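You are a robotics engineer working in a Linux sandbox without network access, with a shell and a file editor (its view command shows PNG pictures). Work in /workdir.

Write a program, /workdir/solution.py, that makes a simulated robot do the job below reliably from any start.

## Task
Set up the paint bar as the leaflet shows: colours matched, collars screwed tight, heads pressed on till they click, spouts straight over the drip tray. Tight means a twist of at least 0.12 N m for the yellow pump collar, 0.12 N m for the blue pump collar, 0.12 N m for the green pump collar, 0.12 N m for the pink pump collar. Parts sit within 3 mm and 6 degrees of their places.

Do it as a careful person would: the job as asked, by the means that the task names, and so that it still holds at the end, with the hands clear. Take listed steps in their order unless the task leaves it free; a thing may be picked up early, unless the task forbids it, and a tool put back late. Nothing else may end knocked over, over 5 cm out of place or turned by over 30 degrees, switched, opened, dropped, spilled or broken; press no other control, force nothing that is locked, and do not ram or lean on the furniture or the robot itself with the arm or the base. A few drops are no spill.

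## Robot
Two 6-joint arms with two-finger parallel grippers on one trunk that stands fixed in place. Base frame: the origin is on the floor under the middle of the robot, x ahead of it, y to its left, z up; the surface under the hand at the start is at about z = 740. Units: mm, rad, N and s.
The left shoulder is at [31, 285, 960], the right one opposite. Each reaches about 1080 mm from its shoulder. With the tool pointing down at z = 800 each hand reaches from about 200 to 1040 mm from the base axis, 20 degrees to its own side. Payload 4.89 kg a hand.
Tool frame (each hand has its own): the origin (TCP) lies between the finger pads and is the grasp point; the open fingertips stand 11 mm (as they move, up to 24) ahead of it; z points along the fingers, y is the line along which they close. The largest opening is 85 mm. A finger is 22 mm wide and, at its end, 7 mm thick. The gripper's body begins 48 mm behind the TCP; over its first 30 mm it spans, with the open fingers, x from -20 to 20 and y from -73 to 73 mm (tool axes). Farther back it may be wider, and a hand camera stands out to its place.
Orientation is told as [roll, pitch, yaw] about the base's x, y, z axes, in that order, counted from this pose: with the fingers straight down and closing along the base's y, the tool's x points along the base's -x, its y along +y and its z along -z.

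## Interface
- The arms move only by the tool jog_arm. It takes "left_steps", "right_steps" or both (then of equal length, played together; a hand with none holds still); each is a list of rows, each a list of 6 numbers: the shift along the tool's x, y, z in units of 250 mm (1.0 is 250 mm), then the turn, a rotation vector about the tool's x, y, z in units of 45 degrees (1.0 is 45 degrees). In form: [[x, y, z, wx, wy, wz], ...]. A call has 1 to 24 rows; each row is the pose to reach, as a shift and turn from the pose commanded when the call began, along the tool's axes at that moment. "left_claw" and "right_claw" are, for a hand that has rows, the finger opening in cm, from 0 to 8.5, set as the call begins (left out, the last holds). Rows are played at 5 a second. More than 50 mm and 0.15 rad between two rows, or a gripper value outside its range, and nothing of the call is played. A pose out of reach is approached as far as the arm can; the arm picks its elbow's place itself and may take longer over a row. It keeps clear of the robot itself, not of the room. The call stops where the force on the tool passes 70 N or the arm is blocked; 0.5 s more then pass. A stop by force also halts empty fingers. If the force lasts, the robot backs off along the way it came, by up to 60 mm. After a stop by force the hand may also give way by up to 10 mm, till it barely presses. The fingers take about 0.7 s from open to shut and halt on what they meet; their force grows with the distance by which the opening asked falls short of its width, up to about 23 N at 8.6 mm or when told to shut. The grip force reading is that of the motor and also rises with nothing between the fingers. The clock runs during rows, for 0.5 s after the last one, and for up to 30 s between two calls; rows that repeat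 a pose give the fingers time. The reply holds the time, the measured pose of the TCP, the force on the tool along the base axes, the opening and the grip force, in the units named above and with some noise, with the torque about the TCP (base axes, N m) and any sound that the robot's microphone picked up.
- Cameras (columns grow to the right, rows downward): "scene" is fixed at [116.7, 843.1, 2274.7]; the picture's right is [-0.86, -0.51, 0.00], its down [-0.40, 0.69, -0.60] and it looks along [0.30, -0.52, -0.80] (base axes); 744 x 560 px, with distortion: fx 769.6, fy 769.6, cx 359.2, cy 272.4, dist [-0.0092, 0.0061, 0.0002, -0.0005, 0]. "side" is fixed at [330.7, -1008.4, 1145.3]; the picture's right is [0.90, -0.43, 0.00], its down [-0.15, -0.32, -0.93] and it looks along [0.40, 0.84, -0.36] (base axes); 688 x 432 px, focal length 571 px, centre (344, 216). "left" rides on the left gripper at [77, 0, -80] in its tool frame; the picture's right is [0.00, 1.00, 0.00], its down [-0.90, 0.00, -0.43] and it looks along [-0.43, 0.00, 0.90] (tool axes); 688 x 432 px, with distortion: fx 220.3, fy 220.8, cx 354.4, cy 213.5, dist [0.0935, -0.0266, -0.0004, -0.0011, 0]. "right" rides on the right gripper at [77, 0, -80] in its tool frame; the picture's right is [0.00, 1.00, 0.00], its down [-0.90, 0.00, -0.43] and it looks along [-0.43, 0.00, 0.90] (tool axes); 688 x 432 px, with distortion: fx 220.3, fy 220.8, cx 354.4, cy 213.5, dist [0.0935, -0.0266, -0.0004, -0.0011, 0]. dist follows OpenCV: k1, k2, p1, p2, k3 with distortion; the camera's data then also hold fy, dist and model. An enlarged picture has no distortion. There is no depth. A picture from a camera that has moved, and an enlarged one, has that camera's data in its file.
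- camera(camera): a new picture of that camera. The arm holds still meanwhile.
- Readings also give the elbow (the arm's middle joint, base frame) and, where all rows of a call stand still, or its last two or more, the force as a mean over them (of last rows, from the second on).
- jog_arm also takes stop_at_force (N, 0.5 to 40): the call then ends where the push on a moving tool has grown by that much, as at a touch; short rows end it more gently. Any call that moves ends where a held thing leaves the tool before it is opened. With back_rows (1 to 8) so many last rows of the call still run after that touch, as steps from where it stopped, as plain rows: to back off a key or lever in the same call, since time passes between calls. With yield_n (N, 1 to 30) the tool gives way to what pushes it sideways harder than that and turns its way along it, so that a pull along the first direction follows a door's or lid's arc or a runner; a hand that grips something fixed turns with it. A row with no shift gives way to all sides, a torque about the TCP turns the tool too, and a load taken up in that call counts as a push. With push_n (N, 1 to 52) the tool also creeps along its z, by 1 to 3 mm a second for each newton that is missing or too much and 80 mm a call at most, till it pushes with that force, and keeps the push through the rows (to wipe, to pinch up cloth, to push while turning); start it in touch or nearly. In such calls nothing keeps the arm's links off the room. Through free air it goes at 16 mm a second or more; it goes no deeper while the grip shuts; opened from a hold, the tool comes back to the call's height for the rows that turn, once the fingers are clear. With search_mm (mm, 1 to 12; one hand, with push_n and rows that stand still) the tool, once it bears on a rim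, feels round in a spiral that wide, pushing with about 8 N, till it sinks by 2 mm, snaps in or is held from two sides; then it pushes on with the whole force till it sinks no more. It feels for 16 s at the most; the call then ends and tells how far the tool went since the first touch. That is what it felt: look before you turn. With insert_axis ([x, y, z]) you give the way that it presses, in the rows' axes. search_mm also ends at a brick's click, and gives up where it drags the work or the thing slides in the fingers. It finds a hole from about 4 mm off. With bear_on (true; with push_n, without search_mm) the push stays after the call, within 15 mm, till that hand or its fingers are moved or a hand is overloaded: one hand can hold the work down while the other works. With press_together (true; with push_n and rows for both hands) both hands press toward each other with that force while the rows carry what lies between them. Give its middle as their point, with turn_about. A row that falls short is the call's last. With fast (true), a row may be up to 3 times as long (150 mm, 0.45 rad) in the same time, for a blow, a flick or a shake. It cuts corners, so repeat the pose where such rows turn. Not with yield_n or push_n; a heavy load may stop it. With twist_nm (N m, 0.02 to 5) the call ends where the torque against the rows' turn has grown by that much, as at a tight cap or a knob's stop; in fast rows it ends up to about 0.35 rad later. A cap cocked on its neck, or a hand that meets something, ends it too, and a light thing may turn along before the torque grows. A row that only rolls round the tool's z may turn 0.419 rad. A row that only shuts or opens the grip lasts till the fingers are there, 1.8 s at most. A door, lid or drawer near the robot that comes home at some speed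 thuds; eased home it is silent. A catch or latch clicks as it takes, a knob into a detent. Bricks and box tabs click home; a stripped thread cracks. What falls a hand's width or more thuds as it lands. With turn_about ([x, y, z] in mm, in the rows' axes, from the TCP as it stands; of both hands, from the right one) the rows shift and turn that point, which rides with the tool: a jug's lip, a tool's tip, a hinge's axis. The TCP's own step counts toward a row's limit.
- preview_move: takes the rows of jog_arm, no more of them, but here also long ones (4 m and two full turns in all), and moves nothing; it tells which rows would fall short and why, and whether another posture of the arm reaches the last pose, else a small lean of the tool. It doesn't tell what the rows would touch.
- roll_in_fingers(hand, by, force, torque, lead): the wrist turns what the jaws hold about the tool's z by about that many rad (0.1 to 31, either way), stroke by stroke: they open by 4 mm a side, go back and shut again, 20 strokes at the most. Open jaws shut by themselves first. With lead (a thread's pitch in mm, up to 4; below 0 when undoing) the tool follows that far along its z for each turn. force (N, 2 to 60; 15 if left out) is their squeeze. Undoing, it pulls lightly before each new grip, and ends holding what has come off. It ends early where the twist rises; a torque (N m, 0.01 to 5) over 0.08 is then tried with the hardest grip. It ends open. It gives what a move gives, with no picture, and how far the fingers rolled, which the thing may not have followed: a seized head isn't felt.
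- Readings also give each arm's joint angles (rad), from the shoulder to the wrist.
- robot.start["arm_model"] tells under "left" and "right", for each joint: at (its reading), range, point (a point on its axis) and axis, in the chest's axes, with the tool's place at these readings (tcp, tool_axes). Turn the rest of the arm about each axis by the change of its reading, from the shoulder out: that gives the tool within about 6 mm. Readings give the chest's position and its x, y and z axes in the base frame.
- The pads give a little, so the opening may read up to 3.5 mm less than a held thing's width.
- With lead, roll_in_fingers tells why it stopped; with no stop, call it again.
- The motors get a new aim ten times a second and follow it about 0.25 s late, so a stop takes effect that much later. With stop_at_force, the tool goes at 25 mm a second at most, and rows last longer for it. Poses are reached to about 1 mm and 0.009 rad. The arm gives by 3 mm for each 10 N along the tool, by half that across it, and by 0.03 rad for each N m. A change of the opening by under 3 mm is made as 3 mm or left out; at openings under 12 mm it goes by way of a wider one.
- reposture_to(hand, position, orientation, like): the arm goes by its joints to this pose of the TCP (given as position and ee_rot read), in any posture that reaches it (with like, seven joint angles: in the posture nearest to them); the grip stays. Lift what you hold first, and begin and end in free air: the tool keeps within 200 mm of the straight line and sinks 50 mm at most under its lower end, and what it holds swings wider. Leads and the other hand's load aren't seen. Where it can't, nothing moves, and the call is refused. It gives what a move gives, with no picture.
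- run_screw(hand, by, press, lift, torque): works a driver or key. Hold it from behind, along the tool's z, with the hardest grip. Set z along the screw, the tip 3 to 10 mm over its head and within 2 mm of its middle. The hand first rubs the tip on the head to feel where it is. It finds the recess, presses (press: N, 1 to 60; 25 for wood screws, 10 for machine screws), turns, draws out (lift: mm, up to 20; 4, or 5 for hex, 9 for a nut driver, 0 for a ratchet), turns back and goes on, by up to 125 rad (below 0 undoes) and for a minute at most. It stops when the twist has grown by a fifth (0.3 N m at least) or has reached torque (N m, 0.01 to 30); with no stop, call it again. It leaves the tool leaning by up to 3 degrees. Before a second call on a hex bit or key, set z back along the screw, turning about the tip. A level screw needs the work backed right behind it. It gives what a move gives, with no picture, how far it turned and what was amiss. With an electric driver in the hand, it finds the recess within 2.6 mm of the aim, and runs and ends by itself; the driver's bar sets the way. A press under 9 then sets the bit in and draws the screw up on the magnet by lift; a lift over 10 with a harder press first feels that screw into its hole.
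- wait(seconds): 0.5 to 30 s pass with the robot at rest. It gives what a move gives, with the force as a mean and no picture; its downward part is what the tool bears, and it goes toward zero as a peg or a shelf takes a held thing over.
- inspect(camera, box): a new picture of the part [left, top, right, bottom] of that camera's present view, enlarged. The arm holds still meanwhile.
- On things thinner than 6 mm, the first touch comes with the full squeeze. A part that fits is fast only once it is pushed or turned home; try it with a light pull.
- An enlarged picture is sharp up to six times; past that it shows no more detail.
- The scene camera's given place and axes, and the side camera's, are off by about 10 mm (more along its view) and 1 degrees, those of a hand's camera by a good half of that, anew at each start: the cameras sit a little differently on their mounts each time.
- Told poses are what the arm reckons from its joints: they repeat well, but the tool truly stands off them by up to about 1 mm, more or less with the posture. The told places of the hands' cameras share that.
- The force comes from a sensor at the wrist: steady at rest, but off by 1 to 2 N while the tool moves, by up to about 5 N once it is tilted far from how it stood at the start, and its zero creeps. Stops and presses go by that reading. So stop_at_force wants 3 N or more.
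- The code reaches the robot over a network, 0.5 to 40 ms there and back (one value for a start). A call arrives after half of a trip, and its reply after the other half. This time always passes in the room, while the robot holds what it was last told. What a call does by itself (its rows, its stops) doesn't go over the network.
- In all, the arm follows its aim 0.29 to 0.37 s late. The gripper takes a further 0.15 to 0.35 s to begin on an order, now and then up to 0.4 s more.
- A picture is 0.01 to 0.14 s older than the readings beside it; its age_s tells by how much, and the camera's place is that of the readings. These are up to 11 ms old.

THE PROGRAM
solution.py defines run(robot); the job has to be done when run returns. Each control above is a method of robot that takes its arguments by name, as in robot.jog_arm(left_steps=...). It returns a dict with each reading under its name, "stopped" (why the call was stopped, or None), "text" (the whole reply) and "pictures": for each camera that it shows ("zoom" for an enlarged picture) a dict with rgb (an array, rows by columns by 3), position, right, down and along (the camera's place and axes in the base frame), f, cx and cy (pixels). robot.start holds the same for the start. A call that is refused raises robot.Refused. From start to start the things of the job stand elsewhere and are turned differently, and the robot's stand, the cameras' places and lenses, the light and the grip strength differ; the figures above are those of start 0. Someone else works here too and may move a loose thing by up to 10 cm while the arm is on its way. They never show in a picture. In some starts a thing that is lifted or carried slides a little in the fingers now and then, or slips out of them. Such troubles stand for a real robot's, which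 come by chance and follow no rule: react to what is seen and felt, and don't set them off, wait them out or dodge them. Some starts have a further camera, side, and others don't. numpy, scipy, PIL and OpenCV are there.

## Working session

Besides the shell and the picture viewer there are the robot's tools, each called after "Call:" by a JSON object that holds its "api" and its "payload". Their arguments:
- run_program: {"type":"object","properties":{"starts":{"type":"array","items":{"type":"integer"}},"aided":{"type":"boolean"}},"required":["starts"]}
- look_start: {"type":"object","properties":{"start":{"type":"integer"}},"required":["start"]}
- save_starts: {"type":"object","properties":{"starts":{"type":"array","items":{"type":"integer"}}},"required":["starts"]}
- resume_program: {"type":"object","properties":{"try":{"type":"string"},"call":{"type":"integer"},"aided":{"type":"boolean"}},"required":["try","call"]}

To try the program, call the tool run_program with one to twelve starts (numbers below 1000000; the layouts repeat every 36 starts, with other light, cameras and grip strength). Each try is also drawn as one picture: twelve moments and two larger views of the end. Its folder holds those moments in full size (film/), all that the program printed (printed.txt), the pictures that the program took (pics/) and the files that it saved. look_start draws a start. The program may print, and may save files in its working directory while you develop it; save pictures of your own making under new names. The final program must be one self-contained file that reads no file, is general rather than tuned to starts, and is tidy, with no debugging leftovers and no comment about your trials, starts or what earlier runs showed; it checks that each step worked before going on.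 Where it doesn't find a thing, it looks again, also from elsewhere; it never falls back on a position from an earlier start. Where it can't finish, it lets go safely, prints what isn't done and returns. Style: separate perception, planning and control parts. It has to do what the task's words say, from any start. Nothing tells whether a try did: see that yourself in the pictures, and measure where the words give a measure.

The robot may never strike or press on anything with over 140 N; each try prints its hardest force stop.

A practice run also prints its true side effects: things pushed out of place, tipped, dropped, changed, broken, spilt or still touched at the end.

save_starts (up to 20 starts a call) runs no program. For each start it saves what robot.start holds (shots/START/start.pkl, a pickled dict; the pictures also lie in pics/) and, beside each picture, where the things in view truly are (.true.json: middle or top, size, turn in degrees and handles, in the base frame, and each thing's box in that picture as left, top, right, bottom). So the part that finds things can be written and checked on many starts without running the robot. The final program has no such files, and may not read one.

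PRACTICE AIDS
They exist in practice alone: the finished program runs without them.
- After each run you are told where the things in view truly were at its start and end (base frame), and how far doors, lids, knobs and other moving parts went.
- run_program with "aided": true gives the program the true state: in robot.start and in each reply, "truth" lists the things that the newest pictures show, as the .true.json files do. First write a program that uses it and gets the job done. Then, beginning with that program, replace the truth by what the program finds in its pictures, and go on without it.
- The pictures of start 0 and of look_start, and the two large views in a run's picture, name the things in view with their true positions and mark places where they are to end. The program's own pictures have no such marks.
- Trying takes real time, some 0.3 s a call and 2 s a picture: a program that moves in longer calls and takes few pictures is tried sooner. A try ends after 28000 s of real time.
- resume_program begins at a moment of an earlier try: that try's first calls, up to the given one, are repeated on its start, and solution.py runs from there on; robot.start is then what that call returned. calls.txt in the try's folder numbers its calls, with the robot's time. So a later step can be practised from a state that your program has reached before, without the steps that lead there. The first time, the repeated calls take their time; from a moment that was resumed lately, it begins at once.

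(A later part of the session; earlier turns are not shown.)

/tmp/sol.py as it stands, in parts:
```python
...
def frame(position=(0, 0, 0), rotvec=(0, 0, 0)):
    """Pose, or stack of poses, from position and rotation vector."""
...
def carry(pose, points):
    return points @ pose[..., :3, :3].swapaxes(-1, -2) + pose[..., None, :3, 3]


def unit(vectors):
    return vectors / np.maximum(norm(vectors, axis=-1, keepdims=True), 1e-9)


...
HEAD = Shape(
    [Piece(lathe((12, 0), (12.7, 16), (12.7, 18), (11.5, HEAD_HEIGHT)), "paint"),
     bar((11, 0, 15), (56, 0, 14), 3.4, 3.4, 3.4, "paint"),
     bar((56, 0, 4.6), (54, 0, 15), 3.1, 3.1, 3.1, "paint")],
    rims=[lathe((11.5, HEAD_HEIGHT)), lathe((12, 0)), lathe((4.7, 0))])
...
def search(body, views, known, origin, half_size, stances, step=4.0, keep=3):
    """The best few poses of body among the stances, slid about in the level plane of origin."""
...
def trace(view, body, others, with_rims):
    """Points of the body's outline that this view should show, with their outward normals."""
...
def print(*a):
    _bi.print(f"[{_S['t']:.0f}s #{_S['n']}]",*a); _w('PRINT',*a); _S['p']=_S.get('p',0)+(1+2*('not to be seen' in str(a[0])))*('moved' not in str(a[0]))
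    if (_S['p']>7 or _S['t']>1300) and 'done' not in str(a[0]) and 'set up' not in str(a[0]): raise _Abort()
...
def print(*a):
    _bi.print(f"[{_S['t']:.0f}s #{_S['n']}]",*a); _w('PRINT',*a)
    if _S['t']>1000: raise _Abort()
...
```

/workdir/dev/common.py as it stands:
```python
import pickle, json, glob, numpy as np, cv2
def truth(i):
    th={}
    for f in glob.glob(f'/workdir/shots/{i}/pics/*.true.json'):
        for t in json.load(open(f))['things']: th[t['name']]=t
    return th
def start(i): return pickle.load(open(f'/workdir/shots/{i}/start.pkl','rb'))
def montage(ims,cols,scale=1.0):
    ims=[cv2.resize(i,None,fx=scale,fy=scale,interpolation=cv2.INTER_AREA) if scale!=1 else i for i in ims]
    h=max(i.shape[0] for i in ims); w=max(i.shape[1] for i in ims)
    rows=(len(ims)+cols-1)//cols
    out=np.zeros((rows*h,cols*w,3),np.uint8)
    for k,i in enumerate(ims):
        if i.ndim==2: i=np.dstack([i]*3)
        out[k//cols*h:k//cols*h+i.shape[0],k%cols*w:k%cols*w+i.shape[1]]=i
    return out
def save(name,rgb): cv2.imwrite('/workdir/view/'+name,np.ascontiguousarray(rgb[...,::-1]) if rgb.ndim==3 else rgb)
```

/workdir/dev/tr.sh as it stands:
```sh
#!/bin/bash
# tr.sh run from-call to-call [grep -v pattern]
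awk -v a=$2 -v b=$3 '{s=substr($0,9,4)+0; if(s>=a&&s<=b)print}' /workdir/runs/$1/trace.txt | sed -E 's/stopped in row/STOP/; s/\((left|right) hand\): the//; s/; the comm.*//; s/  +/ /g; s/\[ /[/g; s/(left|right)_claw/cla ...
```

```bash
cd /workdir && dev/tr.sh 015_start3 36 100 'confirm stand|seating' | cut -c1-170 | head -120
```

```text
 72.5 # 36 > l 13 {claw: 8.5} [493.4, 4.1, 983.3] [-0.2 -15. -80. ] F [-0.3, -0.8, 0.2] Tz 0.04 gap 84.7 
 72.5 # 37 view 16 zoom 1.0
 72.5 # 37 locate pink head True q=0.76 [503.7 -99.7 752.7]/[-34.3 103.4 -93.8] est-true [-0.6 -0.2 0.9] true [495.0, -123.0, 748.0] yaw 63.0 tilt 93
 72.5 # 37 relay pink head <right w71/82 c15.4 place-lean 61 exit [0. 0. 49.] goal [530.4 -19.9 750.4]>
 72.5 # 37 pick pink head <right w71/82 c15.4 place-lean 61 exit [0. 0. 49.] goal [530.4 -19.9 750.4]>
 72.5 # 37 park
 76.4 # 38 > l 13 {claw: 8.5} [470.0, 490.6, 1088.8] [-0.3 -10.1 0.1] F [-0.4, 0.3, -0.2] Tz 0.0 gap 85.1 
 81.1 # 39 > r 20 {claw: 8.2} [497.6, -131.8, 825.7] [1.6 -1.7 132. ] F [-0.3, -0.2, 0.1] Tz 0.01 gap 82.5 
 81.9 # 40 > r 1 {claw: 8.2} [498.6, -123.3, 818.5] [1.9 -2.4 135.1] F [-0.3, -0.2, 0.0] Tz 0.02 gap 82.5 
 81.9 # 41 view 17 zoom 1.0
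 81.9 # 41 confirm pink head 0.88 q=0.88 [503.5 -99.5 753.1]/[-35.3 104.4 -92.4] est-true [-0.6 -0.1 1.1] true [495.0, -123.0, 748.0] yaw 63.0 tilt 93
 82.9 # 42 > r 1 [497.8, -123.0, 798.6] [1.5 -3.4 135.7] F [-0.8, -0.1, 0.6] Tz -0.01 gap 82.1 
 85.3 # 43 > r 9 {saf: 6} [495.7, -123.0, 758.6] [1.9 -3.5 135.6] F [-0.5, -0.9, 0.3] Tz 0.02 gap 82.1 
 87.6 # 44 > r 1 {claw: 0.0} [499.7, -120.3, 767.9] [2. -3.2 135.5] F [7.5, 5.8, 18.7] Tz 0.01 gap 52.1 
 87.6 # 44 PRINT the fingers missed the pink head
 87.6 # 44 recover pink head
 87.6 # 44 withdraw
 90.5 # 45 > r 1 {claw: 6.409999999999999} [501.5, -119.5, 770.8] [2.4 -3.3 135.3] F [-0.1, 0.1, 0.6] Tz 0.02 gap 65.0 
 91.7 # 46 > r 3 [500.1, -124.1, 818.4] [1.7 -3.6 135.3] F [-0.7, -0.2, -0.4] Tz 0.0 gap 65.0 
 91.7 # 46 PRINT the right hand fell short
 91.7 # 46 look_for pink head
 96.4 # 47 > r 20 {claw: 8.5} [469.4, -98.9, 993.2] [0.1 -15.1 0.2] F [-0.4, 0.6, -1.0] Tz -0.02 gap 85.1 
 96.4 # 48 view 18 zoom 1.0
 99.9 # 49 > r 14 {claw: 8.5} [497.6, -131.7, 992.3] [-0.1 -14.9 80.1] F [-0.6, 0.1, -0.3] Tz 0.0 gap 85.1 
 99.9 # 50 view 19 zoom 1.0
 99.9 # 50 locate pink head True q=0.78 [485. -101. 753.4]/[-43.9 99.4 -82.9] est-true [-0.4 0.2 0.7] true [481.0, -126.0, 748.0] yaw 74.0 tilt 93
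 99.9 # 50 relay pink head <right w71/82 c18.9 place-lean 61 exit [0. 0. 49.] goal [530.4 -19.9 750.4]>
 99.9 # 50 pick pink head <right w71/82 c18.9 place-lean 61 exit [0. 0. 49.] goal [530.4 -19.9 750.4]>
 103.2 # 51 > r 10 {claw: 8.2} [486.7, -128.0, 818.1] [1. -5.2 146.9] F [-0.4, -0.3, 0.4] Tz 0.02 gap 82.5 
 103.2 # 52 view 20 zoom 1.0
 103.2 # 52 confirm pink head 0.85 q=0.85 [485.3 -101.1 753.2]/[-43.8 97.7 -85. ] est-true [-0.2 0. 1.2] true [481.0, -126.0, 748.0] yaw 74.0 tilt 93
 104.2 # 53 > r 1 [484.3, -125.5, 797.9] [1.6 -3.4 146.9] F [-0.5, 0.4, -0.1] Tz 0.02 gap 82.5 
 106.5 # 54 > r 8 {saf: 6} [482.3, -125.5, 758.9] [1.7 -3.4 146.9] F [-0.9, -0.6, 0.3] Tz 0.01 gap 82.5 
 108.4 # 55 > r 1 {claw: 0.0} [485.8, -121.8, 767.8] [1.8 -3.2 146.8] F [6.4, 8.9, 21.2] Tz 0.01 gap 52.1 
 108.4 # 55 PRINT the fingers missed the pink head
 108.4 # 55 recover pink head
 108.4 # 55 withdraw
 110.6 # 56 > r 1 {claw: 6.409999999999999} [487.2, -120.5, 770.7] [2.1 -3. 146.8] F [-0.8, -0.1, 0.5] Tz 0.02 gap 65.0 
 111.9 # 57 > r 3 [485.7, -126.1, 818.5] [1.8 -3.4 146.8] F [-0.5, -0.8, 0.5] Tz -0.01 gap 65.0 
 111.9 # 57 PRINT the right hand fell short
 111.9 # 57 look_for pink head
 116.5 # 58 > r 20 {claw: 8.5} [452.8, -102.1, 989.2] [-0.7 -14.5 3.5] F [-0.5, 0.7, -1.2] Tz -0.02 gap 85.1 
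 117.4 # 59 > r 1 {claw: 8.5} [452.3, -100.8, 993.5] [0.1 -14.8 -0.3] F [-0.6, 0.3, -1.5] Tz -0.01 gap 85.1 
 117.4 # 60 view 21 zoom 1.0
 120.9 # 61 > r 14 {claw: 8.5} [479.3, -133.7, 992.8] [-0.1 -15.1 79.8] F [-1.0, -0.1, 0.2] Tz 0.0 gap 85.1 
 120.9 # 62 view 22 zoom 1.0
 120.9 # 62 locate pink head True q=0.79 [472.2 -102.5 751.9]/[-49.3 92.7 -80.3] est-true [0. 0.2 0.1] true [471.0, -128.0, 748.0] yaw 82.0 tilt 93
 120.9 # 62 relay pink head <right w20/34 c3.0 place-lean 4 exit [0. 0. 49.] goal [519.8 -15. 754.7]>
 120.9 # 62 pick pink head <right w20/34 c3.0 place-lean 4 exit [0. 0. 49.] goal [519.8 -15. 754.7]>
 127.6 # 63 > r 5 {claw: 3.45} [486.3, -106.2, 828.2] [3.1 2. 64.3] F [0.5, -0.1, 0.9] Tz 0.02 gap 33.8 
 127.6 # 64 view 23 zoom 1.0
 127.6 # 64 confirm pink head 0.83 q=0.83 [472.4 -102.5 753.1]/[-48.3 92. -81. ] est-true [0.2 0.1 1.3] true [471.0, -128.0, 748.0] yaw 82.0 tilt 93
 128.6 # 65 > r 1 [484.3, -107.1, 809.9] [2.3 1.7 63.9] F [-0.2, -0.6, 0.9] Tz 0.02 gap 33.8 
 131.0 # 66 > r 9 {saf: 6} [482.9, -106.5, 769.3] [2.2 1.5 63.9] F [-0.3, 0.3, 0.5] Tz 0.02 gap 33.8 
 132.3 # 67 > r 1 {claw: 0.0} [482.9, -106.5, 769.2] [2.2 1.5 63.9] F [-0.5, -0.1, 0.4] Tz 0.02 gap 20.5 
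 133.9 # 68 > r 5 [482.7, -106.8, 818.0] [2.3 1.5 63.9] F [0.1, 0.3, 0.4] Tz -0.01 gap 20.5 
 133.9 # 68 lay_down [519.8 -15. 754.7]/[-49.3 92.7 -80.3]
 136.0 # 69 > r 7 [530.1, -18.3, 820.6] [2.9 1.9 64.3] F [-0.5, 0.0, 0.6] Tz 0.01 gap 20.5 
 136.0 # 70 view 24 zoom 2.7
 136.0 # 70 in_hand pink head q=0.81 [-0.1 0.2 0.4]/[-0. 0. 0.1] d [-0.1 0.2 0.4] est-true [0.4 0.3 0.6] true [518.0, -40.0, 800.0] yaw 76.0 tilt 92
 137.2 # 71 > r 2 [530.7, -19.2, 791.1] [2.9 1.9 64.3] F [-0.5, -0.4, 0.5] Tz 0.01 gap 20.5 
 137.2 # 71 set_down
 139.3 # 72 > r 7 {saf: 3.5} [531.1, -19.3, 769.1] [2.9 1.9 64.3] F [-0.4, 0.0, 1.1] Tz 0.01 gap 20.5 STOP 7 force
 139.3 # 72 let_go
 140.6 # 73 > r 1 {claw: 3.25} [531.1, -19.3, 769.1] [2.9 1.9 64.3] F [-0.2, -0.1, 0.3] Tz 0.02 gap 32.7 
 141.9 # 74 > r 3 [533.8, -18.7, 829.0] [2.9 1.9 64.3] F [-0.4, -0.7, 0.2] Tz -0.01 gap 32.7 
 141.9 # 74 look_for pink head
 144.7 # 75 > r 11 {claw: 8.5} [487.6, -16.7, 992.6] [0.3 -14.8 0. ] F [-0.7, 0.1, -1.6] Tz 0.0 gap 85.1 
 144.7 # 76 view 25 zoom 1.0
 148.1 # 77 > r 13 {claw: 8.5} [514.5, -48.2, 991.9] [0.3 -15.2 79.9] F [-0.6, 0.5, 0.5] Tz -0.01 gap 85.1 
 148.1 # 78 view 26 zoom 1.0
 148.1 # 78 locate pink head True q=0.83 [520.2 -15.6 752.3]/[-48.4 93.2 -79.9] est-true [-0.1 0.2 0.1] true [519.0, -41.0, 748.0] yaw 82.0 tilt 93
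 148.1 # 78 relay pink head <right w20/34 c3.0 place-lean 3 exit [0. 0. 49.] goal [520. -15. 754.7]>
 148.1 # 78 pick pink head <right w20/34 c3.0 place-lean 3 exit [0. 0. 49.] goal [520. -15. 754.7]>
 155.4 # 79 > r 20 {claw: 3.45} [529.1, -28.1, 873.6] [0.5 4.8 -62. ] F [-0.5, 0.2, 0.1] Tz 0.01 gap 35.3 
 157.7 # 80 > r 8 {claw: 3.45} [533.8, -20.5, 828.3] [-3.1 -1. -116.1] F [0.4, -0.2, 0.1] Tz 0.02 gap 35.3 
 157.7 # 81 view 27 zoom 1.0
 157.7 # 81 confirm pink head 0.74 q=0.74 [520.7 -16. 752.9]/[-48.9 92.7 -80.7] est-true [0.4 -0.3 1.1] true [519.0, -41.0, 748.0] yaw 82.0 tilt 93
 158.6 # 82 > r 1 [533.4, -19.7, 809.7] [-3. -1.7 -116. ] F [-0.1, -0.1, 0.0] Tz 0.02 gap 35.3 
 161.1 # 83 > r 9 {saf: 6} [531.5, -20.7, 769.0] [-3. -1.7 -116.1] F [-0.1, -0.4, 0.6] Tz 0.03 gap 35.3 
 162.3 # 84 > r 1 {claw: 0.0} [531.3, -20.6, 769.1] [-2.6 -2. -116.1] F [-0.1, -0.2, 0.7] Tz 0.02 gap 20.5 
 164.0 # 85 > r 5 [530.8, -20.9, 819.1] [-2.6 -2. -116.1] F [0.0, -0.4, -0.3] Tz 0.0 gap 20.5 
 164.0 # 85 lay_down [520. -15. 754.7]/[-48.4 93.2 -79.9]
 165.1 # 86 > r 2 [530.2, -19.4, 820.6] [-3.3 -1.5 -116. ] F [0.3, 0.0, -0.2] Tz 0.01 gap 20.5 
 165.1 # 87 view 28 zoom 2.9
 165.1 # 87 in_hand pink head q=0.78 [-0.4 0.4 -0.1]/[-0. 0.1 -0.1] d [-0.4 0.4 -0. ] est-true [-0.1 -0.7 0.4] true [519.0, -40.0, 800.0] yaw 82.0 tilt 93
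 167.0 # 88 > r 2 [530.7, -19.2, 790.4] [-3.1 -1.3 -116.5] F [0.2, 0.2, 0.8] Tz 0.03 gap 20.5 
 167.0 # 88 set_down
 169.1 # 89 > r 7 {saf: 3.5} [530.5, -19.2, 769.5] [-3.1 -1.3 -116.4] F [-0.3, 0.5, 1.8] Tz 0.02 gap 20.5 STOP 7 force
 169.1 # 89 let_go
 170.4 # 90 > r 1 {claw: 3.25} [530.4, -19.3, 769.5] [-3.1 -1.3 -116.4] F [-0.5, -0.1, 0.8] Tz 0.02 gap 32.7 
 171.6 # 91 > r 3 [533.8, -19.7, 829.4] [-3. -1.2 -116.4] F [-0.1, -0.1, -0.1] Tz 0.0 gap 32.7 
 171.6 # 91 look_for pink head
 175.9 # 92 > r 18 {claw: 8.5} [488.0, -15.2, 993.0] [-0.1 -14.7 -0.1] F [0.1, 0.5, -0.5] Tz -0.02 gap 85.1 
 175.9 # 93 view 29 zoom 1.0
 179.3 # 94 > r 13 {claw: 8.5} [515.1, -47.8, 993.0] [0.1 -15.3 80. ] F [-1.0, 0.2, 0.4] Tz -0.02 gap 85.1 
 179.3 # 95 view 30 zoom 1.0
 179.3 # 95 locate pink head True q=0.83 [520. -14.1 752.1]/[-48.6 94. -80.5] est-true [-0.6 0.7 0. ] true [519.0, -40.0, 748.0] yaw 81.0 tilt 93
 179.3 # 95 relay pink head <right w20/34 c3.0 place-lean 4 exit [0. 0. 49.] goal [520.3 -15. 754.9]>
 179.3 # 95 pick pink head <right w20/34 c3.0 place-lean 4 exit [0. 0. 49.] goal [520.3 -15. 754.9]>
 183.7 # 96 > r 5 {claw: 3.45} [533.8, -19.0, 827.9] [3.8 1.6 63.1] F [0.2, 0.1, 0.5] Tz 0.01 gap 34.6 
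 183.7 # 97 view 31 zoom 1.0
 183.7 # 97 confirm pink head 0.83 q=0.83 [520.4 -14.3 752.9]/[-49.3 92.3 -82.4] est-true [-0.2 0.4 1.7] true [519.0, -40.0, 748.0] yaw 81.0 tilt 93
 184.6 # 98 > r 1 [533.1, -17.0, 809.4] [2.4 3.2 63.1] F [-0.5, 0.1, -0.2] Tz 0.02 gap 34.6 
 187.1 # 99 > r 9 {saf: 6} [530.8, -18.0, 769.7] [2.3 3.2 63.1] F [-0.6, -0.4, -0.1] Tz 0.02 gap 34.6 
 188.5 #100 > r 1 {claw: 0.0} [530.8, -18.0, 769.7] [2.3 3.2 63.1] F [-0.5, 0.0, -0.3] Tz 0.04 gap 20.5 
```

```bash
cd /workdir && grep -n "relay .* head <.* w71\|relay .* head <.* w24.*place-lean \(58\|73\)" runs/015_start16/trace.txt runs/015_start30/trace.txt | cut -c1-150; dev/tr.sh 015_start30 231 262 'confirm stand|seating|view' | cut -c1-170
```

```text
runs/015_start16/trace.txt:95: 105.2 # 55 relay yellow head <right w71/82 c14.0 place-lean 61 exit [ 0.  0. 49.] goal [494.6   0.  750.4]>
runs/015_start16/trace.txt:327: 383.4 #199 relay blue head <right w24/42 c11.5 place-lean 58 exit [ 0.  0. 49.] goal [530.3  -0.1 789.7]>
runs/015_start30/trace.txt:75:  94.5 # 43 relay blue head <right w71/82 c12.4 place-lean 61 exit [ 0.  0. 49.] goal [486.6 -20.1 746.4]>
runs/015_start30/trace.txt:81:  98.5 # 45 relay blue head <right w71/82 c6.4 place-lean 61 exit [ 0.  0. 49.] goal [486.6 -20.1 746.4]>
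runs/015_start30/trace.txt:102: 115.4 # 56 relay blue head <right w71/82 c11.4 place-lean 61 exit [ 0.  0. 49.] goal [486.6 -20.1 746.4]>
runs/015_start30/trace.txt:122: 132.4 # 67 relay blue head <right w71/82 c16.4 place-lean 61 exit [ 0.  0. 49.] goal [486.6 -20.1 746.4]>
runs/015_start30/trace.txt:262: 296.8 #149 relay blue head <left w71/82 c21.5 place-lean 61 exit [ 0.  0. 49.] goal [398.1 -31.6 746.4]>
runs/015_start30/trace.txt:283: 313.8 #160 relay blue head <left w71/82 c26.5 place-lean 61 exit [ 0.  0. 49.] goal [406.6   0.1 750.4]>
runs/015_start30/trace.txt:304: 335.6 #172 relay blue head <left w71/82 c31.5 place-lean 61 exit [ 0.  0. 49.] goal [406.6   0.1 750.4]>
runs/015_start30/trace.txt:320: 349.6 #179 relay blue head <left w71/82 c13.6 place-lean 61 exit [ 0.  0. 49.] goal [395.  -20.  750.4]>
runs/015_start30/trace.txt:341: 371.3 #191 relay blue head <left w71/82 c19.0 place-lean 61 exit [ 0.  0. 49.] goal [395.  -20.  750.4]>
runs/015_start30/trace.txt:435: 479.5 #244 relay blue head <left w71/82 c29.0 place-lean 61 exit [ 0.  0. 49.] goal [ 438.2 -136.8  750.4]>
runs/015_start30/trace.txt:611: 660.0 #349 relay green head <right w24/42 c11.9 place-lean 58 exit [ 0.  0. 49.] goal [519.3 -91.6 793.7]>
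runs/015_start30/trace.txt:669: 719.2 #383 relay green head <right w24/42 c12.4 place-lean 73 exit [ 0.  0. 49.] goal [550.9 -80.1 793.7]>
runs/015_start30/trace.txt:701: 764.6 #402 relay pink head <left w24/33 c16.5 place-lean 58 exit [ 0.  0. 49.] goal [496.2  80.  789.7]>
 457.4 #231 locate blue head True q=0.82 [553.5 120.9 753.2]/[92.9 -14.1 -28.1] est-true [-0.4 -0.5 0.8] true [570.0, 102.0, 748.0] yaw -44.0 tilt 93
 457.4 #231 pick blue head <left w71/82 c21.8 place-lean 61 exit [0. 0. 49.] goal [438.2 -136.8 750.4]>
 462.6 #232 > l 20 {claw: 8.2} [566.7, 101.0, 822.0] [-0.3 -2.4 59.8] F [-0.2, 0.6, 0.8] Tz 0.0 gap 82.4 
 463.5 #233 > l 1 {claw: 8.2} [566.6, 99.5, 817.7] [-0.5 -2.9 63. ] F [0.8, 0.8, 0.6] Tz 0.01 gap 82.4 
 463.5 #234 confirm blue head 0.87 q=0.87 [552.7 120.7 752.4]/[92.8 -14. -26.9] est-true [-0.8 -0.5 0.3] true [570.0, 102.0, 748.0] yaw -44.0 tilt 93
 464.6 #235 > l 1 [566.0, 100.2, 797.1] [-1. -2.7 64. ] F [0.6, 0.3, 0.8] Tz 0.0 gap 82.4 
 466.8 #236 > l 8 {saf: 6} [568.2, 102.1, 757.3] [-1.1 -2.7 64. ] F [-0.2, 0.5, 0.8] Tz -0.01 gap 82.4 
 468.9 #237 > l 1 {claw: 0.0} [568.2, 101.8, 761.4] [-2. -2.8 64. ] F [-4.5, 2.6, 10.4] Tz -0.01 gap 67.3 
 470.8 #238 > l 5 [567.4, 102.1, 787.9] [-1.2 -2.7 63.9] F [0.2, 0.2, 0.2] Tz -0.02 gap 0.0 STOP 4 held thing left the tool
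 470.8 #238 PRINT the blue head did not come along
 470.8 #238 recover blue head
 470.8 #238 withdraw
 472.1 #239 > l 1 {claw: 2.5} [567.6, 102.1, 788.2] [-1.1 -2.7 63.9] F [0.5, 0.1, 0.2] Tz -0.02 gap 24.9 
 473.4 #240 > l 3 [565.3, 100.4, 848.0] [-1.2 -2.7 63.9] F [-0.2, 0.9, 0.1] Tz -0.04 gap 24.9 
 473.4 #240 look_for blue head
 476.1 #241 > l 10 {claw: 8.5} [519.3, 120.7, 1002.3] [-0.1 -14.9 0.2] F [0.2, 1.3, 0.9] Tz -0.08 gap 85.3 
 479.5 #243 > l 13 {claw: 8.5} [546.5, 153.3, 1002.0] [0.1 -14.8 -80. ] F [-0.2, 0.9, 0.3] Tz -0.02 gap 85.3 
 479.5 #244 locate blue head True q=0.79 [562.5 119.5 752.3]/[92.5 -14.7 -28.7] est-true [0.4 -0.1 -0.1] true [578.0, 100.0, 748.0] yaw -45.0 tilt 93
 479.5 #244 relay blue head <left w71/82 c29.0 place-lean 61 exit [0. 0. 49.] goal [438.2 -136.8 750.4]>
 479.5 #244 pick blue head <left w71/82 c29.0 place-lean 61 exit [0. 0. 49.] goal [438.2 -136.8 750.4]>
 484.8 #245 > l 20 {claw: 8.2} [575.1, 98.9, 822.3] [-0.5 -2. 58.7] F [0.1, 1.1, 0.7] Tz -0.01 gap 82.4 
 485.7 #246 > l 1 {claw: 8.2} [575.5, 98.3, 817.6] [-0.1 -2.2 62.4] F [0.2, 0.7, 1.0] Tz -0.01 gap 82.4 
 485.7 #247 confirm blue head 0.85 q=0.85 [561.7 119.6 752.3]/[92.6 -14.7 -27.5] est-true [-0.1 0.2 0.2] true [578.0, 100.0, 748.0] yaw -45.0 tilt 93
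 486.7 #248 > l 1 [575.1, 99.8, 797.5] [-1.2 -2.6 63.1] F [0.4, 1.1, 1.2] Tz -0.01 gap 82.4 
 489.0 #249 > l 8 {saf: 6} [576.4, 100.3, 757.5] [-1.3 -2.6 63.1] F [0.5, 0.5, 0.9] Tz -0.01 gap 82.4 
 490.9 #250 > l 1 {claw: 0.0} [575.5, 100.8, 763.4] [-2. -2.9 63. ] F [-6.1, 3.7, 13.7] Tz -0.01 gap 63.5 
 490.9 #250 PRINT the fingers missed the blue head
 490.9 #250 recover blue head
 490.9 #250 withdraw
 493.4 #251 > l 1 {claw: 7.55} [574.4, 100.7, 764.8] [-2.3 -3. 63. ] F [0.2, 0.8, 0.2] Tz -0.02 gap 75.7 
 494.7 #252 > l 3 [574.4, 98.8, 817.8] [-1.2 -2.5 63. ] F [0.1, 0.2, 0.0] Tz -0.02 gap 75.7 
 494.7 #252 look_for blue head
 497.4 #253 > l 10 {claw: 8.5} [528.3, 119.1, 991.4] [0. -14.9 0.3] F [-0.2, 1.5, 0.9] Tz -0.09 gap 85.3 
 500.8 #255 > l 13 {claw: 8.5} [556.2, 152.6, 991.7] [0.1 -15.1 -80. ] F [-0.4, 0.7, 0.6] Tz -0.01 gap 85.3 
 500.8 #256 locate blue head True q=0.68 [570.8 120.9 751.8]/[91. -19.5 -33.2] est-true [-0.4 -0.3 -0.3] true [585.0, 100.0, 748.0] yaw -51.0 tilt 93
 500.8 #256 relay blue head <left w20/34 c3.0 place-lean 1 exit [0. 0. 49.] goal [437. -135. 754.]>
 500.8 #256 pick blue head <left w20/34 c3.0 place-lean 1 exit [0. 0. 49.] goal [437. -135. 754.]>
 506.5 #257 > l 9 {claw: 3.45} [563.4, 111.4, 827.8] [1.4 -0.6 -33.6] F [-0.2, 0.5, 0.8] Tz -0.01 gap 35.1 
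 506.5 #258 confirm blue head 0.80 q=0.80 [571.1 121.7 751.9]/[91.3 -20.3 -32.6] est-true [-0.1 0.5 0.1] true [585.0, 100.0, 748.0] yaw -51.0 tilt 93
 507.5 #259 > l 1 [563.3, 112.9, 809.2] [1.7 -1.3 -33.7] F [0.0, 0.5, 0.6] Tz -0.01 gap 35.1 
 509.9 #260 > l 9 {saf: 6} [564.7, 112.8, 768.5] [1.7 -1.2 -33.7] F [0.1, 0.7, 0.8] Tz -0.01 gap 35.1 
 511.4 #261 > l 1 {claw: 0.0} [564.7, 112.8, 768.4] [1.7 -1.2 -33.7] F [0.2, 0.5, 0.9] Tz -0.01 gap 20.3 
 513.1 #262 > l 5 [564.6, 112.8, 817.8] [1.7 -1.2 -33.7] F [-0.2, 1.0, 0.3] Tz -0.04 gap 20.0 
 513.1 #262 lay_down [437. -135. 754.]/[85.9 -43.9 -55.9]
```

```bash
cd /workdir && dev/tr.sh 015_start16 194 216 'confirm stand|seating|view' | cut -c1-170; ls runs/015_start16/film
```

```text
 375.4 #194 > r 15 [517.9, 42.6, 884.7] [-37. 48.3 -22.4] F [-1.4, 0.5, -2.2] Tz 0.08 gap 24.0 
 376.9 #195 > r 1 {claw: 7.0} [517.8, 42.6, 884.7] [-37. 48.4 -22.3] F [-1.4, 0.3, -2.3] Tz 0.06 gap 70.3 
 376.9 #195 look_for blue head
 380.0 #196 > r 12 {claw: 8.5} [484.2, 43.8, 980.0] [-0.1 -15. -0.1] F [-0.4, -0.5, -0.7] Tz 0.0 gap 85.2 
 380.0 #197 confirm pink pump 0.54 q=0.54 [623.2 -165.7 756.7]/[2.8 88.1 -2.9] est-true [2.3 -7.2 -1.2] true [596.0, -157.0, 757.0] yaw 86.0 tilt 90
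 383.4 #198 > r 13 {claw: 8.5} [512.2, 9.9, 979.4] [0. -15.1 79.7] F [-0.4, -0.2, -0.3] Tz 0.0 gap 85.2 
 383.4 #199 locate blue head True q=0.86 [547.5 -58.9 759.7]/[-178.2 15.4 1.4] est-true [-0.5 0.2 -0.9] true [571.0, -63.0, 750.0] yaw -100.0 tilt 180
 383.4 #199 relay blue head <right w24/42 c11.5 place-lean 58 exit [0. 0. 49.] goal [530.3 -0.1 789.7]>
 383.4 #199 pick blue head <right w24/42 c11.5 place-lean 58 exit [0. 0. 49.] goal [530.3 -0.1 789.7]>
 388.4 #200 > r 19 {claw: 4.2} [482.3, -48.3, 796.8] [-1.9 59. 168.4] F [-2.5, 0.4, -0.7] Tz -0.02 gap 42.4 
 388.4 #201 confirm blue head 0.90 q=0.90 [547.1 -57.8 760.3]/[-179.1 15.5 2. ] est-true [-1. 1.2 -0.5] true [571.0, -63.0, 750.0] yaw -100.0 tilt 180
 388.4 #201 confirm yellow pump 0.73 q=0.73 [911.1 -117.2 756.6]/[-6.4 89.3 6.5] est-true [-4.6 2.3 1.4] true [891.0, -123.0, 755.0] yaw 99.0 tilt 87
 389.5 #202 > r 1 [499.6, -49.3, 787.7] [-0.3 58.8 169.7] F [-3.0, -0.2, -0.5] Tz 0.05 gap 42.4 
 392.0 #203 > r 9 {saf: 6} [533.9, -55.4, 766.7] [-0.3 58.8 169.7] F [-3.4, -0.1, -0.1] Tz 0.04 gap 42.4 
 393.5 #204 > r 1 {claw: 0.0} [533.9, -55.4, 766.7] [-0.3 58.8 169.7] F [-3.2, -0.1, -0.2] Tz 0.04 gap 24.0 
 395.2 #205 > r 5 [534.0, -55.0, 815.3] [-0.3 58.8 169.7] F [-2.7, 0.0, -1.4] Tz -0.01 gap 24.0 
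 395.2 #205 lay_down [530.3 -0.1 789.7]/[-63.8 36.8 106.2]
 399.9 #206 > r 20 [535.8, -16.8, 908.0] [-23.7 -46. 142.5] F [-0.4, -2.0, -1.0] Tz -0.11 gap 24.0 
 402.0 #207 > r 7 [535.7, -10.3, 848.8] [0.1 -57.9 120. ] F [0.1, -2.0, -1.0] Tz -0.09 gap 24.0 
 402.0 #208 in_hand blue head q=0.92 [1.6 0. 0.7]/[-0.5 0.1 0.1] d [1.6 0.2 0.7] est-true [0.5 -0.3 -0. ] true [519.0, 17.0, 822.0] yaw -150.0 tilt 63
 403.4 #209 > r 2 [535.9, -10.0, 819.9] [-1.1 -57.8 120.7] F [0.3, -1.8, -1.0] Tz -0.03 gap 24.0 
 403.4 #209 set_down
 405.4 #210 > r 8 {saf: 3.5} [535.9, -9.9, 799.8] [-1. -57.8 120.6] F [0.2, -2.1, -1.8] Tz -0.08 gap 24.0 STOP 8 force
 405.4 #210 let_go
 406.7 #211 > r 1 {claw: 3.6} [535.9, -9.9, 800.1] [-0.7 -58. 120.4] F [0.5, -1.6, -1.4] Tz -0.02 gap 36.0 
 408.0 #212 > r 3 [560.8, -54.3, 831.4] [-0.7 -58. 120.3] F [-0.6, -1.1, -1.3] Tz -0.1 gap 36.0 
 408.0 #212 look_for blue head
 412.7 #213 > r 20 {claw: 8.5} [504.3, -6.6, 1006.9] [2. -12.1 15.7] F [0.3, -0.1, -0.4] Tz 0.0 gap 85.2 
 414.0 #214 > r 3 {claw: 8.5} [497.7, -0.6, 1029.0] [0.2 -14.9 0. ] F [-0.5, -0.1, -0.8] Tz -0.02 gap 85.2 
 417.5 #216 > r 13 {claw: 8.5} [524.6, -32.9, 1028.5] [0. -15.1 80.2] F [-0.2, -0.5, -0.6] Tz 0.0 gap 85.2 
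00_0s.png
01_41s.png
02_91s.png
03_115s.png
04_168s.png
05_241s.png
06_334s.png
07_464s.png
08_643s.png
09_756s.png
10_885s.png
11_1018s.png
```

```bash
cd /workdir && python - <<'E'
exec(open('dev/lib.py').read())
import re
U=[]
for r in (3,16,30):
    for l in open(f'runs/015_start{r}/trace.txt'):
        m=re.search(r'(locate|confirm) \w+ head \S+ q=([\d.]+) \[(.*?)\]/\[(.*?)\] est-true \[(.*?)\] true \[(.*?)\] yaw \S+ tilt 93',l)
        if m and float(m[2])>.78 and m[6].endswith('748.0'):
            P=frame(np.array(m[3].split(),float),np.radians(np.array(m[4].split(),float))); u=P[2,:3].copy(); u[1]=abs(u[1]); U.append(np.r_[u,P[2,3]-740,np.array(m[5].split(),float)[2], carry(P,np.array([27,0,14.6]))[0][2]-740,m[1]=='locate'])
U=np.array(U); np.set_printoptions(precision=3)
for k in (0,1): print(len(U[U[:,-1]==k]),np.median(U[U[:,-1]==k],0),U[U[:,-1]==k].std(0))
for u in ((-.18,.98,-.05),(-.17,.98,-.05),(-.16,.98,-.05)):
    u=unit(np.array(u)); print(u,[round(float((p.corners@u).min()),2) for p in HEAD.solids])
E
```

```text
31 [-0.146  0.988 -0.046 12.4    0.5    7.686  0.   ] [0.029 0.005 0.011 0.613 1.108 1.198 0.   ]
22 [-0.157  0.985 -0.066 12.3    0.     7.22   1.   ] [0.009 0.002 0.029 0.61  0.546 0.565 0.   ]
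[-0.18   0.982 -0.05 ] [-13.57, -14.15, -13.59]
[-0.171  0.984 -0.05 ] [-13.58, -13.61, -13.07]
[-0.161  0.986 -0.05 ] [-13.58, -13.07, -12.54]
```

```bash
cd /workdir && wc -l src/*.py && cat dev/build.sh && cat src/10_models.py
```

```text
   259 src/10_models.py
   597 src/20_perception.py
   493 src/30_planning.py
   108 src/40_control.py
   559 src/50_job.py
  2016 total
#!/bin/bash
cd /workdir; cat src/[0-9]*.py > /tmp/sol.py
for x in "$@"; do cat dev/$x.py >> /tmp/sol.py; done
python -m py_compile /tmp/sol.py && cp /tmp/sol.py solution.py && wc -l solution.py; python -m pyflakes /tmp/sol.py 2>/dev/null
"""Sets up the paint bar: bottles, pump collars, drip tray and pump heads, in the leaflet's order.

Parts of this file: shapes, perception, planning, control, and the job that uses them.
Lengths are in mm. A pose is a 4 x 4 matrix, in the base frame unless something else is said.
"""
from collections import namedtuple
from functools import lru_cache, partial
from itertools import product

import cv2
import numpy as np
from numpy.linalg import inv, norm
from scipy.ndimage import gaussian_filter1d
from scipy.optimize import linear_sum_assignment
from scipy.spatial.transform import Rotation

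TABLE = 740.0
COLOURS = ("yellow", "blue", "green", "pink")


class Trouble(Exception):
    """A step did not go as it should."""


# ======================================================================================
# Shapes: poses, convex pieces, and the things and the gripper built from them
# ======================================================================================

EYE = np.eye(4)
UP = np.array([0.0, 0.0, 1.0])
DOWNWARD = np.diag([-1.0, 1.0, -1.0, 1.0])


def frame(position=(0, 0, 0), rotvec=(0, 0, 0)):
    """Pose, or stack of poses, from position and rotation vector."""
    position, rotvec = np.broadcast_arrays(np.asarray(position, float), np.asarray(rotvec, float))
    pose = np.tile(EYE, position.shape[:-1] + (1, 1))
    turned = Rotation.from_rotvec(rotvec.reshape(-1, 3).copy()).as_matrix()
    pose[..., :3, :3] = turned.reshape(position.shape + (3,))
    pose[..., :3, 3] = position
    return pose


def shift(x=0.0, y=0.0, z=0.0):
    return frame(np.stack(np.broadcast_arrays(x, y, z), -1))


def turn(axis, degrees):
    return frame(rotvec=np.radians(degrees)[..., None] * np.eye(3)["xyz".index(axis)])


def twist_of(pose):
    """Position and rotation vector of a pose, as six numbers."""
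    return np.r_[pose[:3, 3], Rotation.from_matrix(pose[:3, :3]).as_rotvec()]


def carry(pose, points):
    return points @ pose[..., :3, :3].swapaxes(-1, -2) + pose[..., None, :3, 3]


def unit(vectors):
    return vectors / np.maximum(norm(vectors, axis=-1, keepdims=True), 1e-9)


def angle_between(first, second):
    return np.degrees(np.arccos(np.clip((unit(first) * unit(second)).sum(-1), -1, 1)))


def along(start, end):
    """Pose at start whose z axis points at end and whose x axis stays nearest to x."""
    direction = unit(np.subtract(end, start, dtype=float))
    axis = np.cross(UP, direction) if abs(direction[2]) < 0.9999 else np.array([1.0, 0, 0])
    return frame(start, unit(axis) * np.radians(angle_between(UP, direction)))


def outline(half_x, half_y, radius, z, x=0.0, y=0.0):
    """Points round a level rectangle with rounded corners."""
    arc = np.linspace(0, np.pi / 2, 13 if radius else 1)
    quarters = [np.c_[x + sx * (half_x - radius) + radius * np.cos(arc + k * np.pi / 2),
                      y + sy * (half_y - radius) + radius * np.sin(arc + k * np.pi / 2),
                      np.full(len(arc), z)]
                for k, (sx, sy) in enumerate(((1, 1), (-1, 1), (-1, -1), (1, -1)))]
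    return np.concatenate(quarters)


def lathe(*profile):
    return np.concatenate([outline(radius, radius, radius, z) for radius, z in profile])


def block(xs, ys, zs):
    return np.array(list(product(xs, ys, zs)), float)


FACETS = np.array([(np.cos(a), np.sin(a), 0) for a in np.arange(16) * np.pi / 8]
                  + [(0, 0, 1), (0, 0, -1)])


class Piece:
    """Convex solid: its corners, the planes that bound it and points spread over its skin."""

    def __init__(self, corners, look=None, place=EYE, spacing=5.0):
        reach = (corners @ FACETS.T).max(0)
        normals = FACETS @ place[:3, :3].T
        self.look = look
        self.corners = carry(place, corners)
        self.planes = np.c_[normals, -reach - normals @ place[:3, 3]]
        low, high = corners.min(0), corners.max(0)
        grid = block(*[np.linspace(a, b, int(np.ceil((b - a) / spacing)) + 1)
                       for a, b in zip(low, high)])
        grid = grid[((grid == low) | (grid == high)).any(1)]
        axis = np.c_[np.tile((low + high)[:2] / 2, (len(grid), 1)), grid[:, 2]]
        excess = ((grid - axis) @ FACETS[:16].T / (reach[:16] - axis @ FACETS[:16].T)).max(1)
        self.skin = carry(place, axis + (grid - axis) / np.maximum(excess, 1)[:, None])


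def bar(start, end, half_x, half_y, radius=0.0, look=None, spacing=5.0):
    length = norm(np.subtract(end, start))
    corners = np.r_[outline(half_x, half_y, radius, 0), outline(half_x, half_y, radius, length)]
    return Piece(corners, look, along(start, end), spacing)


class Shape:
    """Solid pieces, with the outlines and level rims that show in a picture; rims at z = 0 face down."""

    def __init__(self, solids, outlines=None, rims=()):
        self.solids = solids
        self.outlines = solids if outlines is None else outlines
        self.rims = rims
        self.planes = np.array([piece.planes for piece in solids])
        self.skin = np.concatenate([piece.skin for piece in solids])
        self.low, self.high = self.skin.min(0), self.skin.max(0)
        self.box = block(*zip(self.low, self.high))


POCKET_X, POCKET_YS, POCKET_FLOOR = 32.0, (-117.0, -39.0, 39.0, 117.0), 8.0
RECESS_X, RECESS_FLOOR = -36.1, 8.7
COLLAR_SEAT, THREAD_START, THREAD_LEAD = 95.0, 102.0, 3.0
HEAD_SEAT, HEAD_HEIGHT, STEM_TOP = 18.5, 20.5, 30.0

STAND = Shape(
    [Piece(block(xs, ys, zs), spacing=20) for xs, ys, zs in (
        ((-70, 70), (-165, 165), (0, POCKET_FLOOR)),
        ((-70, -60.2), (-165, 165), (0, 16)), ((-12, -2), (-165, 165), (0, 16)),
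        ((-70, -2), (-165, -143.3), (0, 16)), ((-70, -2), (143.3, 165), (0, 16)),
        ((-2, 8.4), (-165, 165), (0, 36)), ((55.6, 70), (-165, 165), (0, 36)),
        *(((-2, 70), (max(y - 15.4, -165), min(y + 15.4, 165)), (0, 36)) for y in range(-156, 157, 78)))],
    outlines=[Piece(block((-2, 70), (-165, 165), (0, 36)), "wood"),
              Piece(block((-70, -2), (-165, 165), (0, 16)), "wood")],
    rims=[outline(23.6, 23.6, 0, 36, POCKET_X, y) for y in POCKET_YS]
    + [outline(24.1, 143.3, 0, 16, RECESS_X)])
LABELS = [[block((59, 70), (y - 18, y + 18), (36,)), block((-2,), (y - 18, y + 18), (18, 34)),
           block((-70,), (y - 18, y + 18), (1, 15))] for y in POCKET_YS]
HOLDER = Shape(
    [Piece(block((-36, 36), (-125, 125), (0, 8)), "dark", spacing=12),
     Piece(block((-24, 24), (-125, 125), (72, 80)), "dark", spacing=12),
     Piece(block((-24, 24), (-122, -113.5), (8, 72)), "dark", spacing=12),
     Piece(block((-24, 24), (113.5, 122), (8, 72)), "dark", spacing=12)])
LEAFLET_FACE = bar((-95, 0, 1), (29, 0, 264), 2, 210, look="white", spacing=30)
LEAFLET = Shape([LEAFLET_FACE, Piece(block((-20, 97), (-190, 190), (0, 150)), spacing=60)],
                [LEAFLET_FACE])
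BOTTLE = Shape(
    [Piece(np.concatenate([outline(19 + 4 * np.cos(a), 19 + 4 * np.cos(a), 4 * np.cos(a), z)
                           for a in (0, 0.5, 1.0, 1.5)
                           for z in (4 - 4 * np.sin(a), 80 + 4 * np.sin(a))]), "paint", spacing=8),
     Piece(lathe((12, 84), (12, 97.5), (10.9, 99)))],
    rims=[lathe((7.8, 99))])
PUMP = Shape(
    [Piece(lathe((16.5, -10), (16.5, 8.8), (15.3, 10)), "paint"),
     Piece(lathe((2, -80), (2.8, -79.2), (2.8, -18)), spacing=4),
     Piece(lathe((4.5, 10), (4.5, 29), (3.5, STEM_TOP))),
     Piece(lathe((3.3, -18), (6.5, -15), (6.5, -10)))],
    rims=[lathe((15.8, 10)), lathe((4.5, 10))])
HEAD = Shape(
    [Piece(lathe((12, 0), (12.7, 16), (12.7, 18), (11.5, HEAD_HEIGHT)), "paint"),
     bar((11, 0, 15), (56, 0, 14), 3.4, 3.4, 3.4, "paint"),
     bar((56, 0, 4.6), (54, 0, 15), 3.1, 3.1, 3.1, "paint")],
    rims=[lathe((11.5, HEAD_HEIGHT)), lathe((12, 0)), lathe((4.7, 0))])
TRAY = Shape(
    [Piece(block(xs, ys, zs), spacing=10) for xs, ys, zs in (
        ((-23, -21), (-140, 140), (0, 20)), ((21, 23), (-140, 140), (0, 20)),
        ((-21, 21), (-142, -140), (0, 20)), ((-21, 21), (140, 142), (0, 20)),
        ((-21, 21), (-140, 140), (0, 2)))],
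    outlines=[], rims=[outline(22, 141.4, 4, 20)])
# The wall behind the leaflet and what stands on the neighbouring tables, seen from the stand.
ROOM = Shape([Piece(block(xs, ys, (0, top)), spacing=2000) for xs, ys, top in (
    ((420, 600), (-900, 900), 1500), ((-200, 420), (740, 900), 280), ((-200, 420), (-900, -760), 280))], [])
SHAPES = {"stand": STAND, "holder": HOLDER, "leaflet": LEAFLET, "bottle": BOTTLE,
          "pump": PUMP, "head": HEAD, "tray": TRAY, "room": ROOM}


def tip_ahead(gap):
    """How far the fingertips stand ahead of the TCP at this opening."""
    return np.sqrt(57.15 ** 2 - (gap / 2 - 5) ** 2) - 32.5


@lru_cache(maxsize=None)
def gripper(gap):
    """The gripper in its tool frame; its outlines are the pieces that its own camera sees."""
    half, tip, seen = gap / 2, tip_ahead(gap), []
    for s in (1, -1):
        knuckle = (0, s * (54 + gap * 0.11), -80 - gap * 0.1)
        seen += [Piece(block((-11, 11), (s * half, s * (half + 7)), (tip - 37.5, tip))),
                 Piece(block((-9, 9), (s * (half + 7), s * (half + 14)), (tip - 44, tip - 6)), spacing=7),
                 bar((0, s * (half + 4), tip - 47), (0, s * (half + 31), tip - 50), 13.5, 8, spacing=10),
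                 bar((0, s * (half + 24), tip - 48), knuckle, 13.5, 8, spacing=12),
                 bar((0, s * (half + 7), tip - 42), (0, s * 13, -75), 19.5, 6, spacing=13)]
    seen.append(Piece(block((-18, 18), (-30, 30), (-85, -60)), spacing=30))
    unseen = [Piece(block((-20, 20), (-24, 24), (-80, -48)), spacing=14),
              Piece(lathe((39, -80), (39, -150)), spacing=16),
              Piece(block((60, 100), (-16, 16), (-112, -72)), spacing=11),
              Piece(block((38, 60), (-8, 8), (-122, -95)), spacing=16),
              Piece(block((-52, -28), (-16, 16), (-118, -80)), spacing=13)]
    return Shape(seen + unseen, seen)


class Body:
    """A thing of the room, with the pose at which it was last seen or put."""

    def __init__(self, kind, colour=None, pose=None):
        self.kind, self.colour, self.shape = kind, colour, SHAPES[kind]
        self.name = f"{colour} {kind}" if colour else kind
        self.pose = pose
        self.tried_grasps = []

    @property
    def pose(self):
        return self._pose

    @pose.setter
    def pose(self, pose):
        self._pose = pose
        if pose is not None:
            box = carry(pose, self.shape.box).astype(np.float32)
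            self.low, self.high = box.min(0), box.max(0)
            self.planes = (self.shape.planes @ inv(pose)).astype(np.float32)

    def look_of(self, piece):
        """The look of one of its pieces, or of its rims if none is given."""
        if piece is None:
            return "shiny" if self.kind == "tray" else None
        return self.colour if piece.look == "paint" else piece.look

    def at(self, pose):
        return Body(self.kind, self.colour, pose)


def distances(points, bodies, cap):
    """For each set in a stack of point sets, the least distance to the bodies, up to cap."""
    flat = np.ascontiguousarray(points.reshape(-1, 3).T, np.float32)
    least = np.full(flat.shape[1], cap, np.float32)
    low, high = flat.min(1) - cap, flat.max(1) + cap
    for body in bodies:
        if (body.low > high).any() or (body.high < low).any():
            continue
        near = np.flatnonzero(((flat > body.low[:, None] - cap) & (flat < body.high[:, None] + cap)).all(0))
        if len(near):
            gaps = body.planes[..., :3] @ flat[:, near] + body.planes[..., 3:]
            least[near] = np.minimum(least[near], gaps.max(1).min(0))
    return least.reshape(len(points), -1).min(1)
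```

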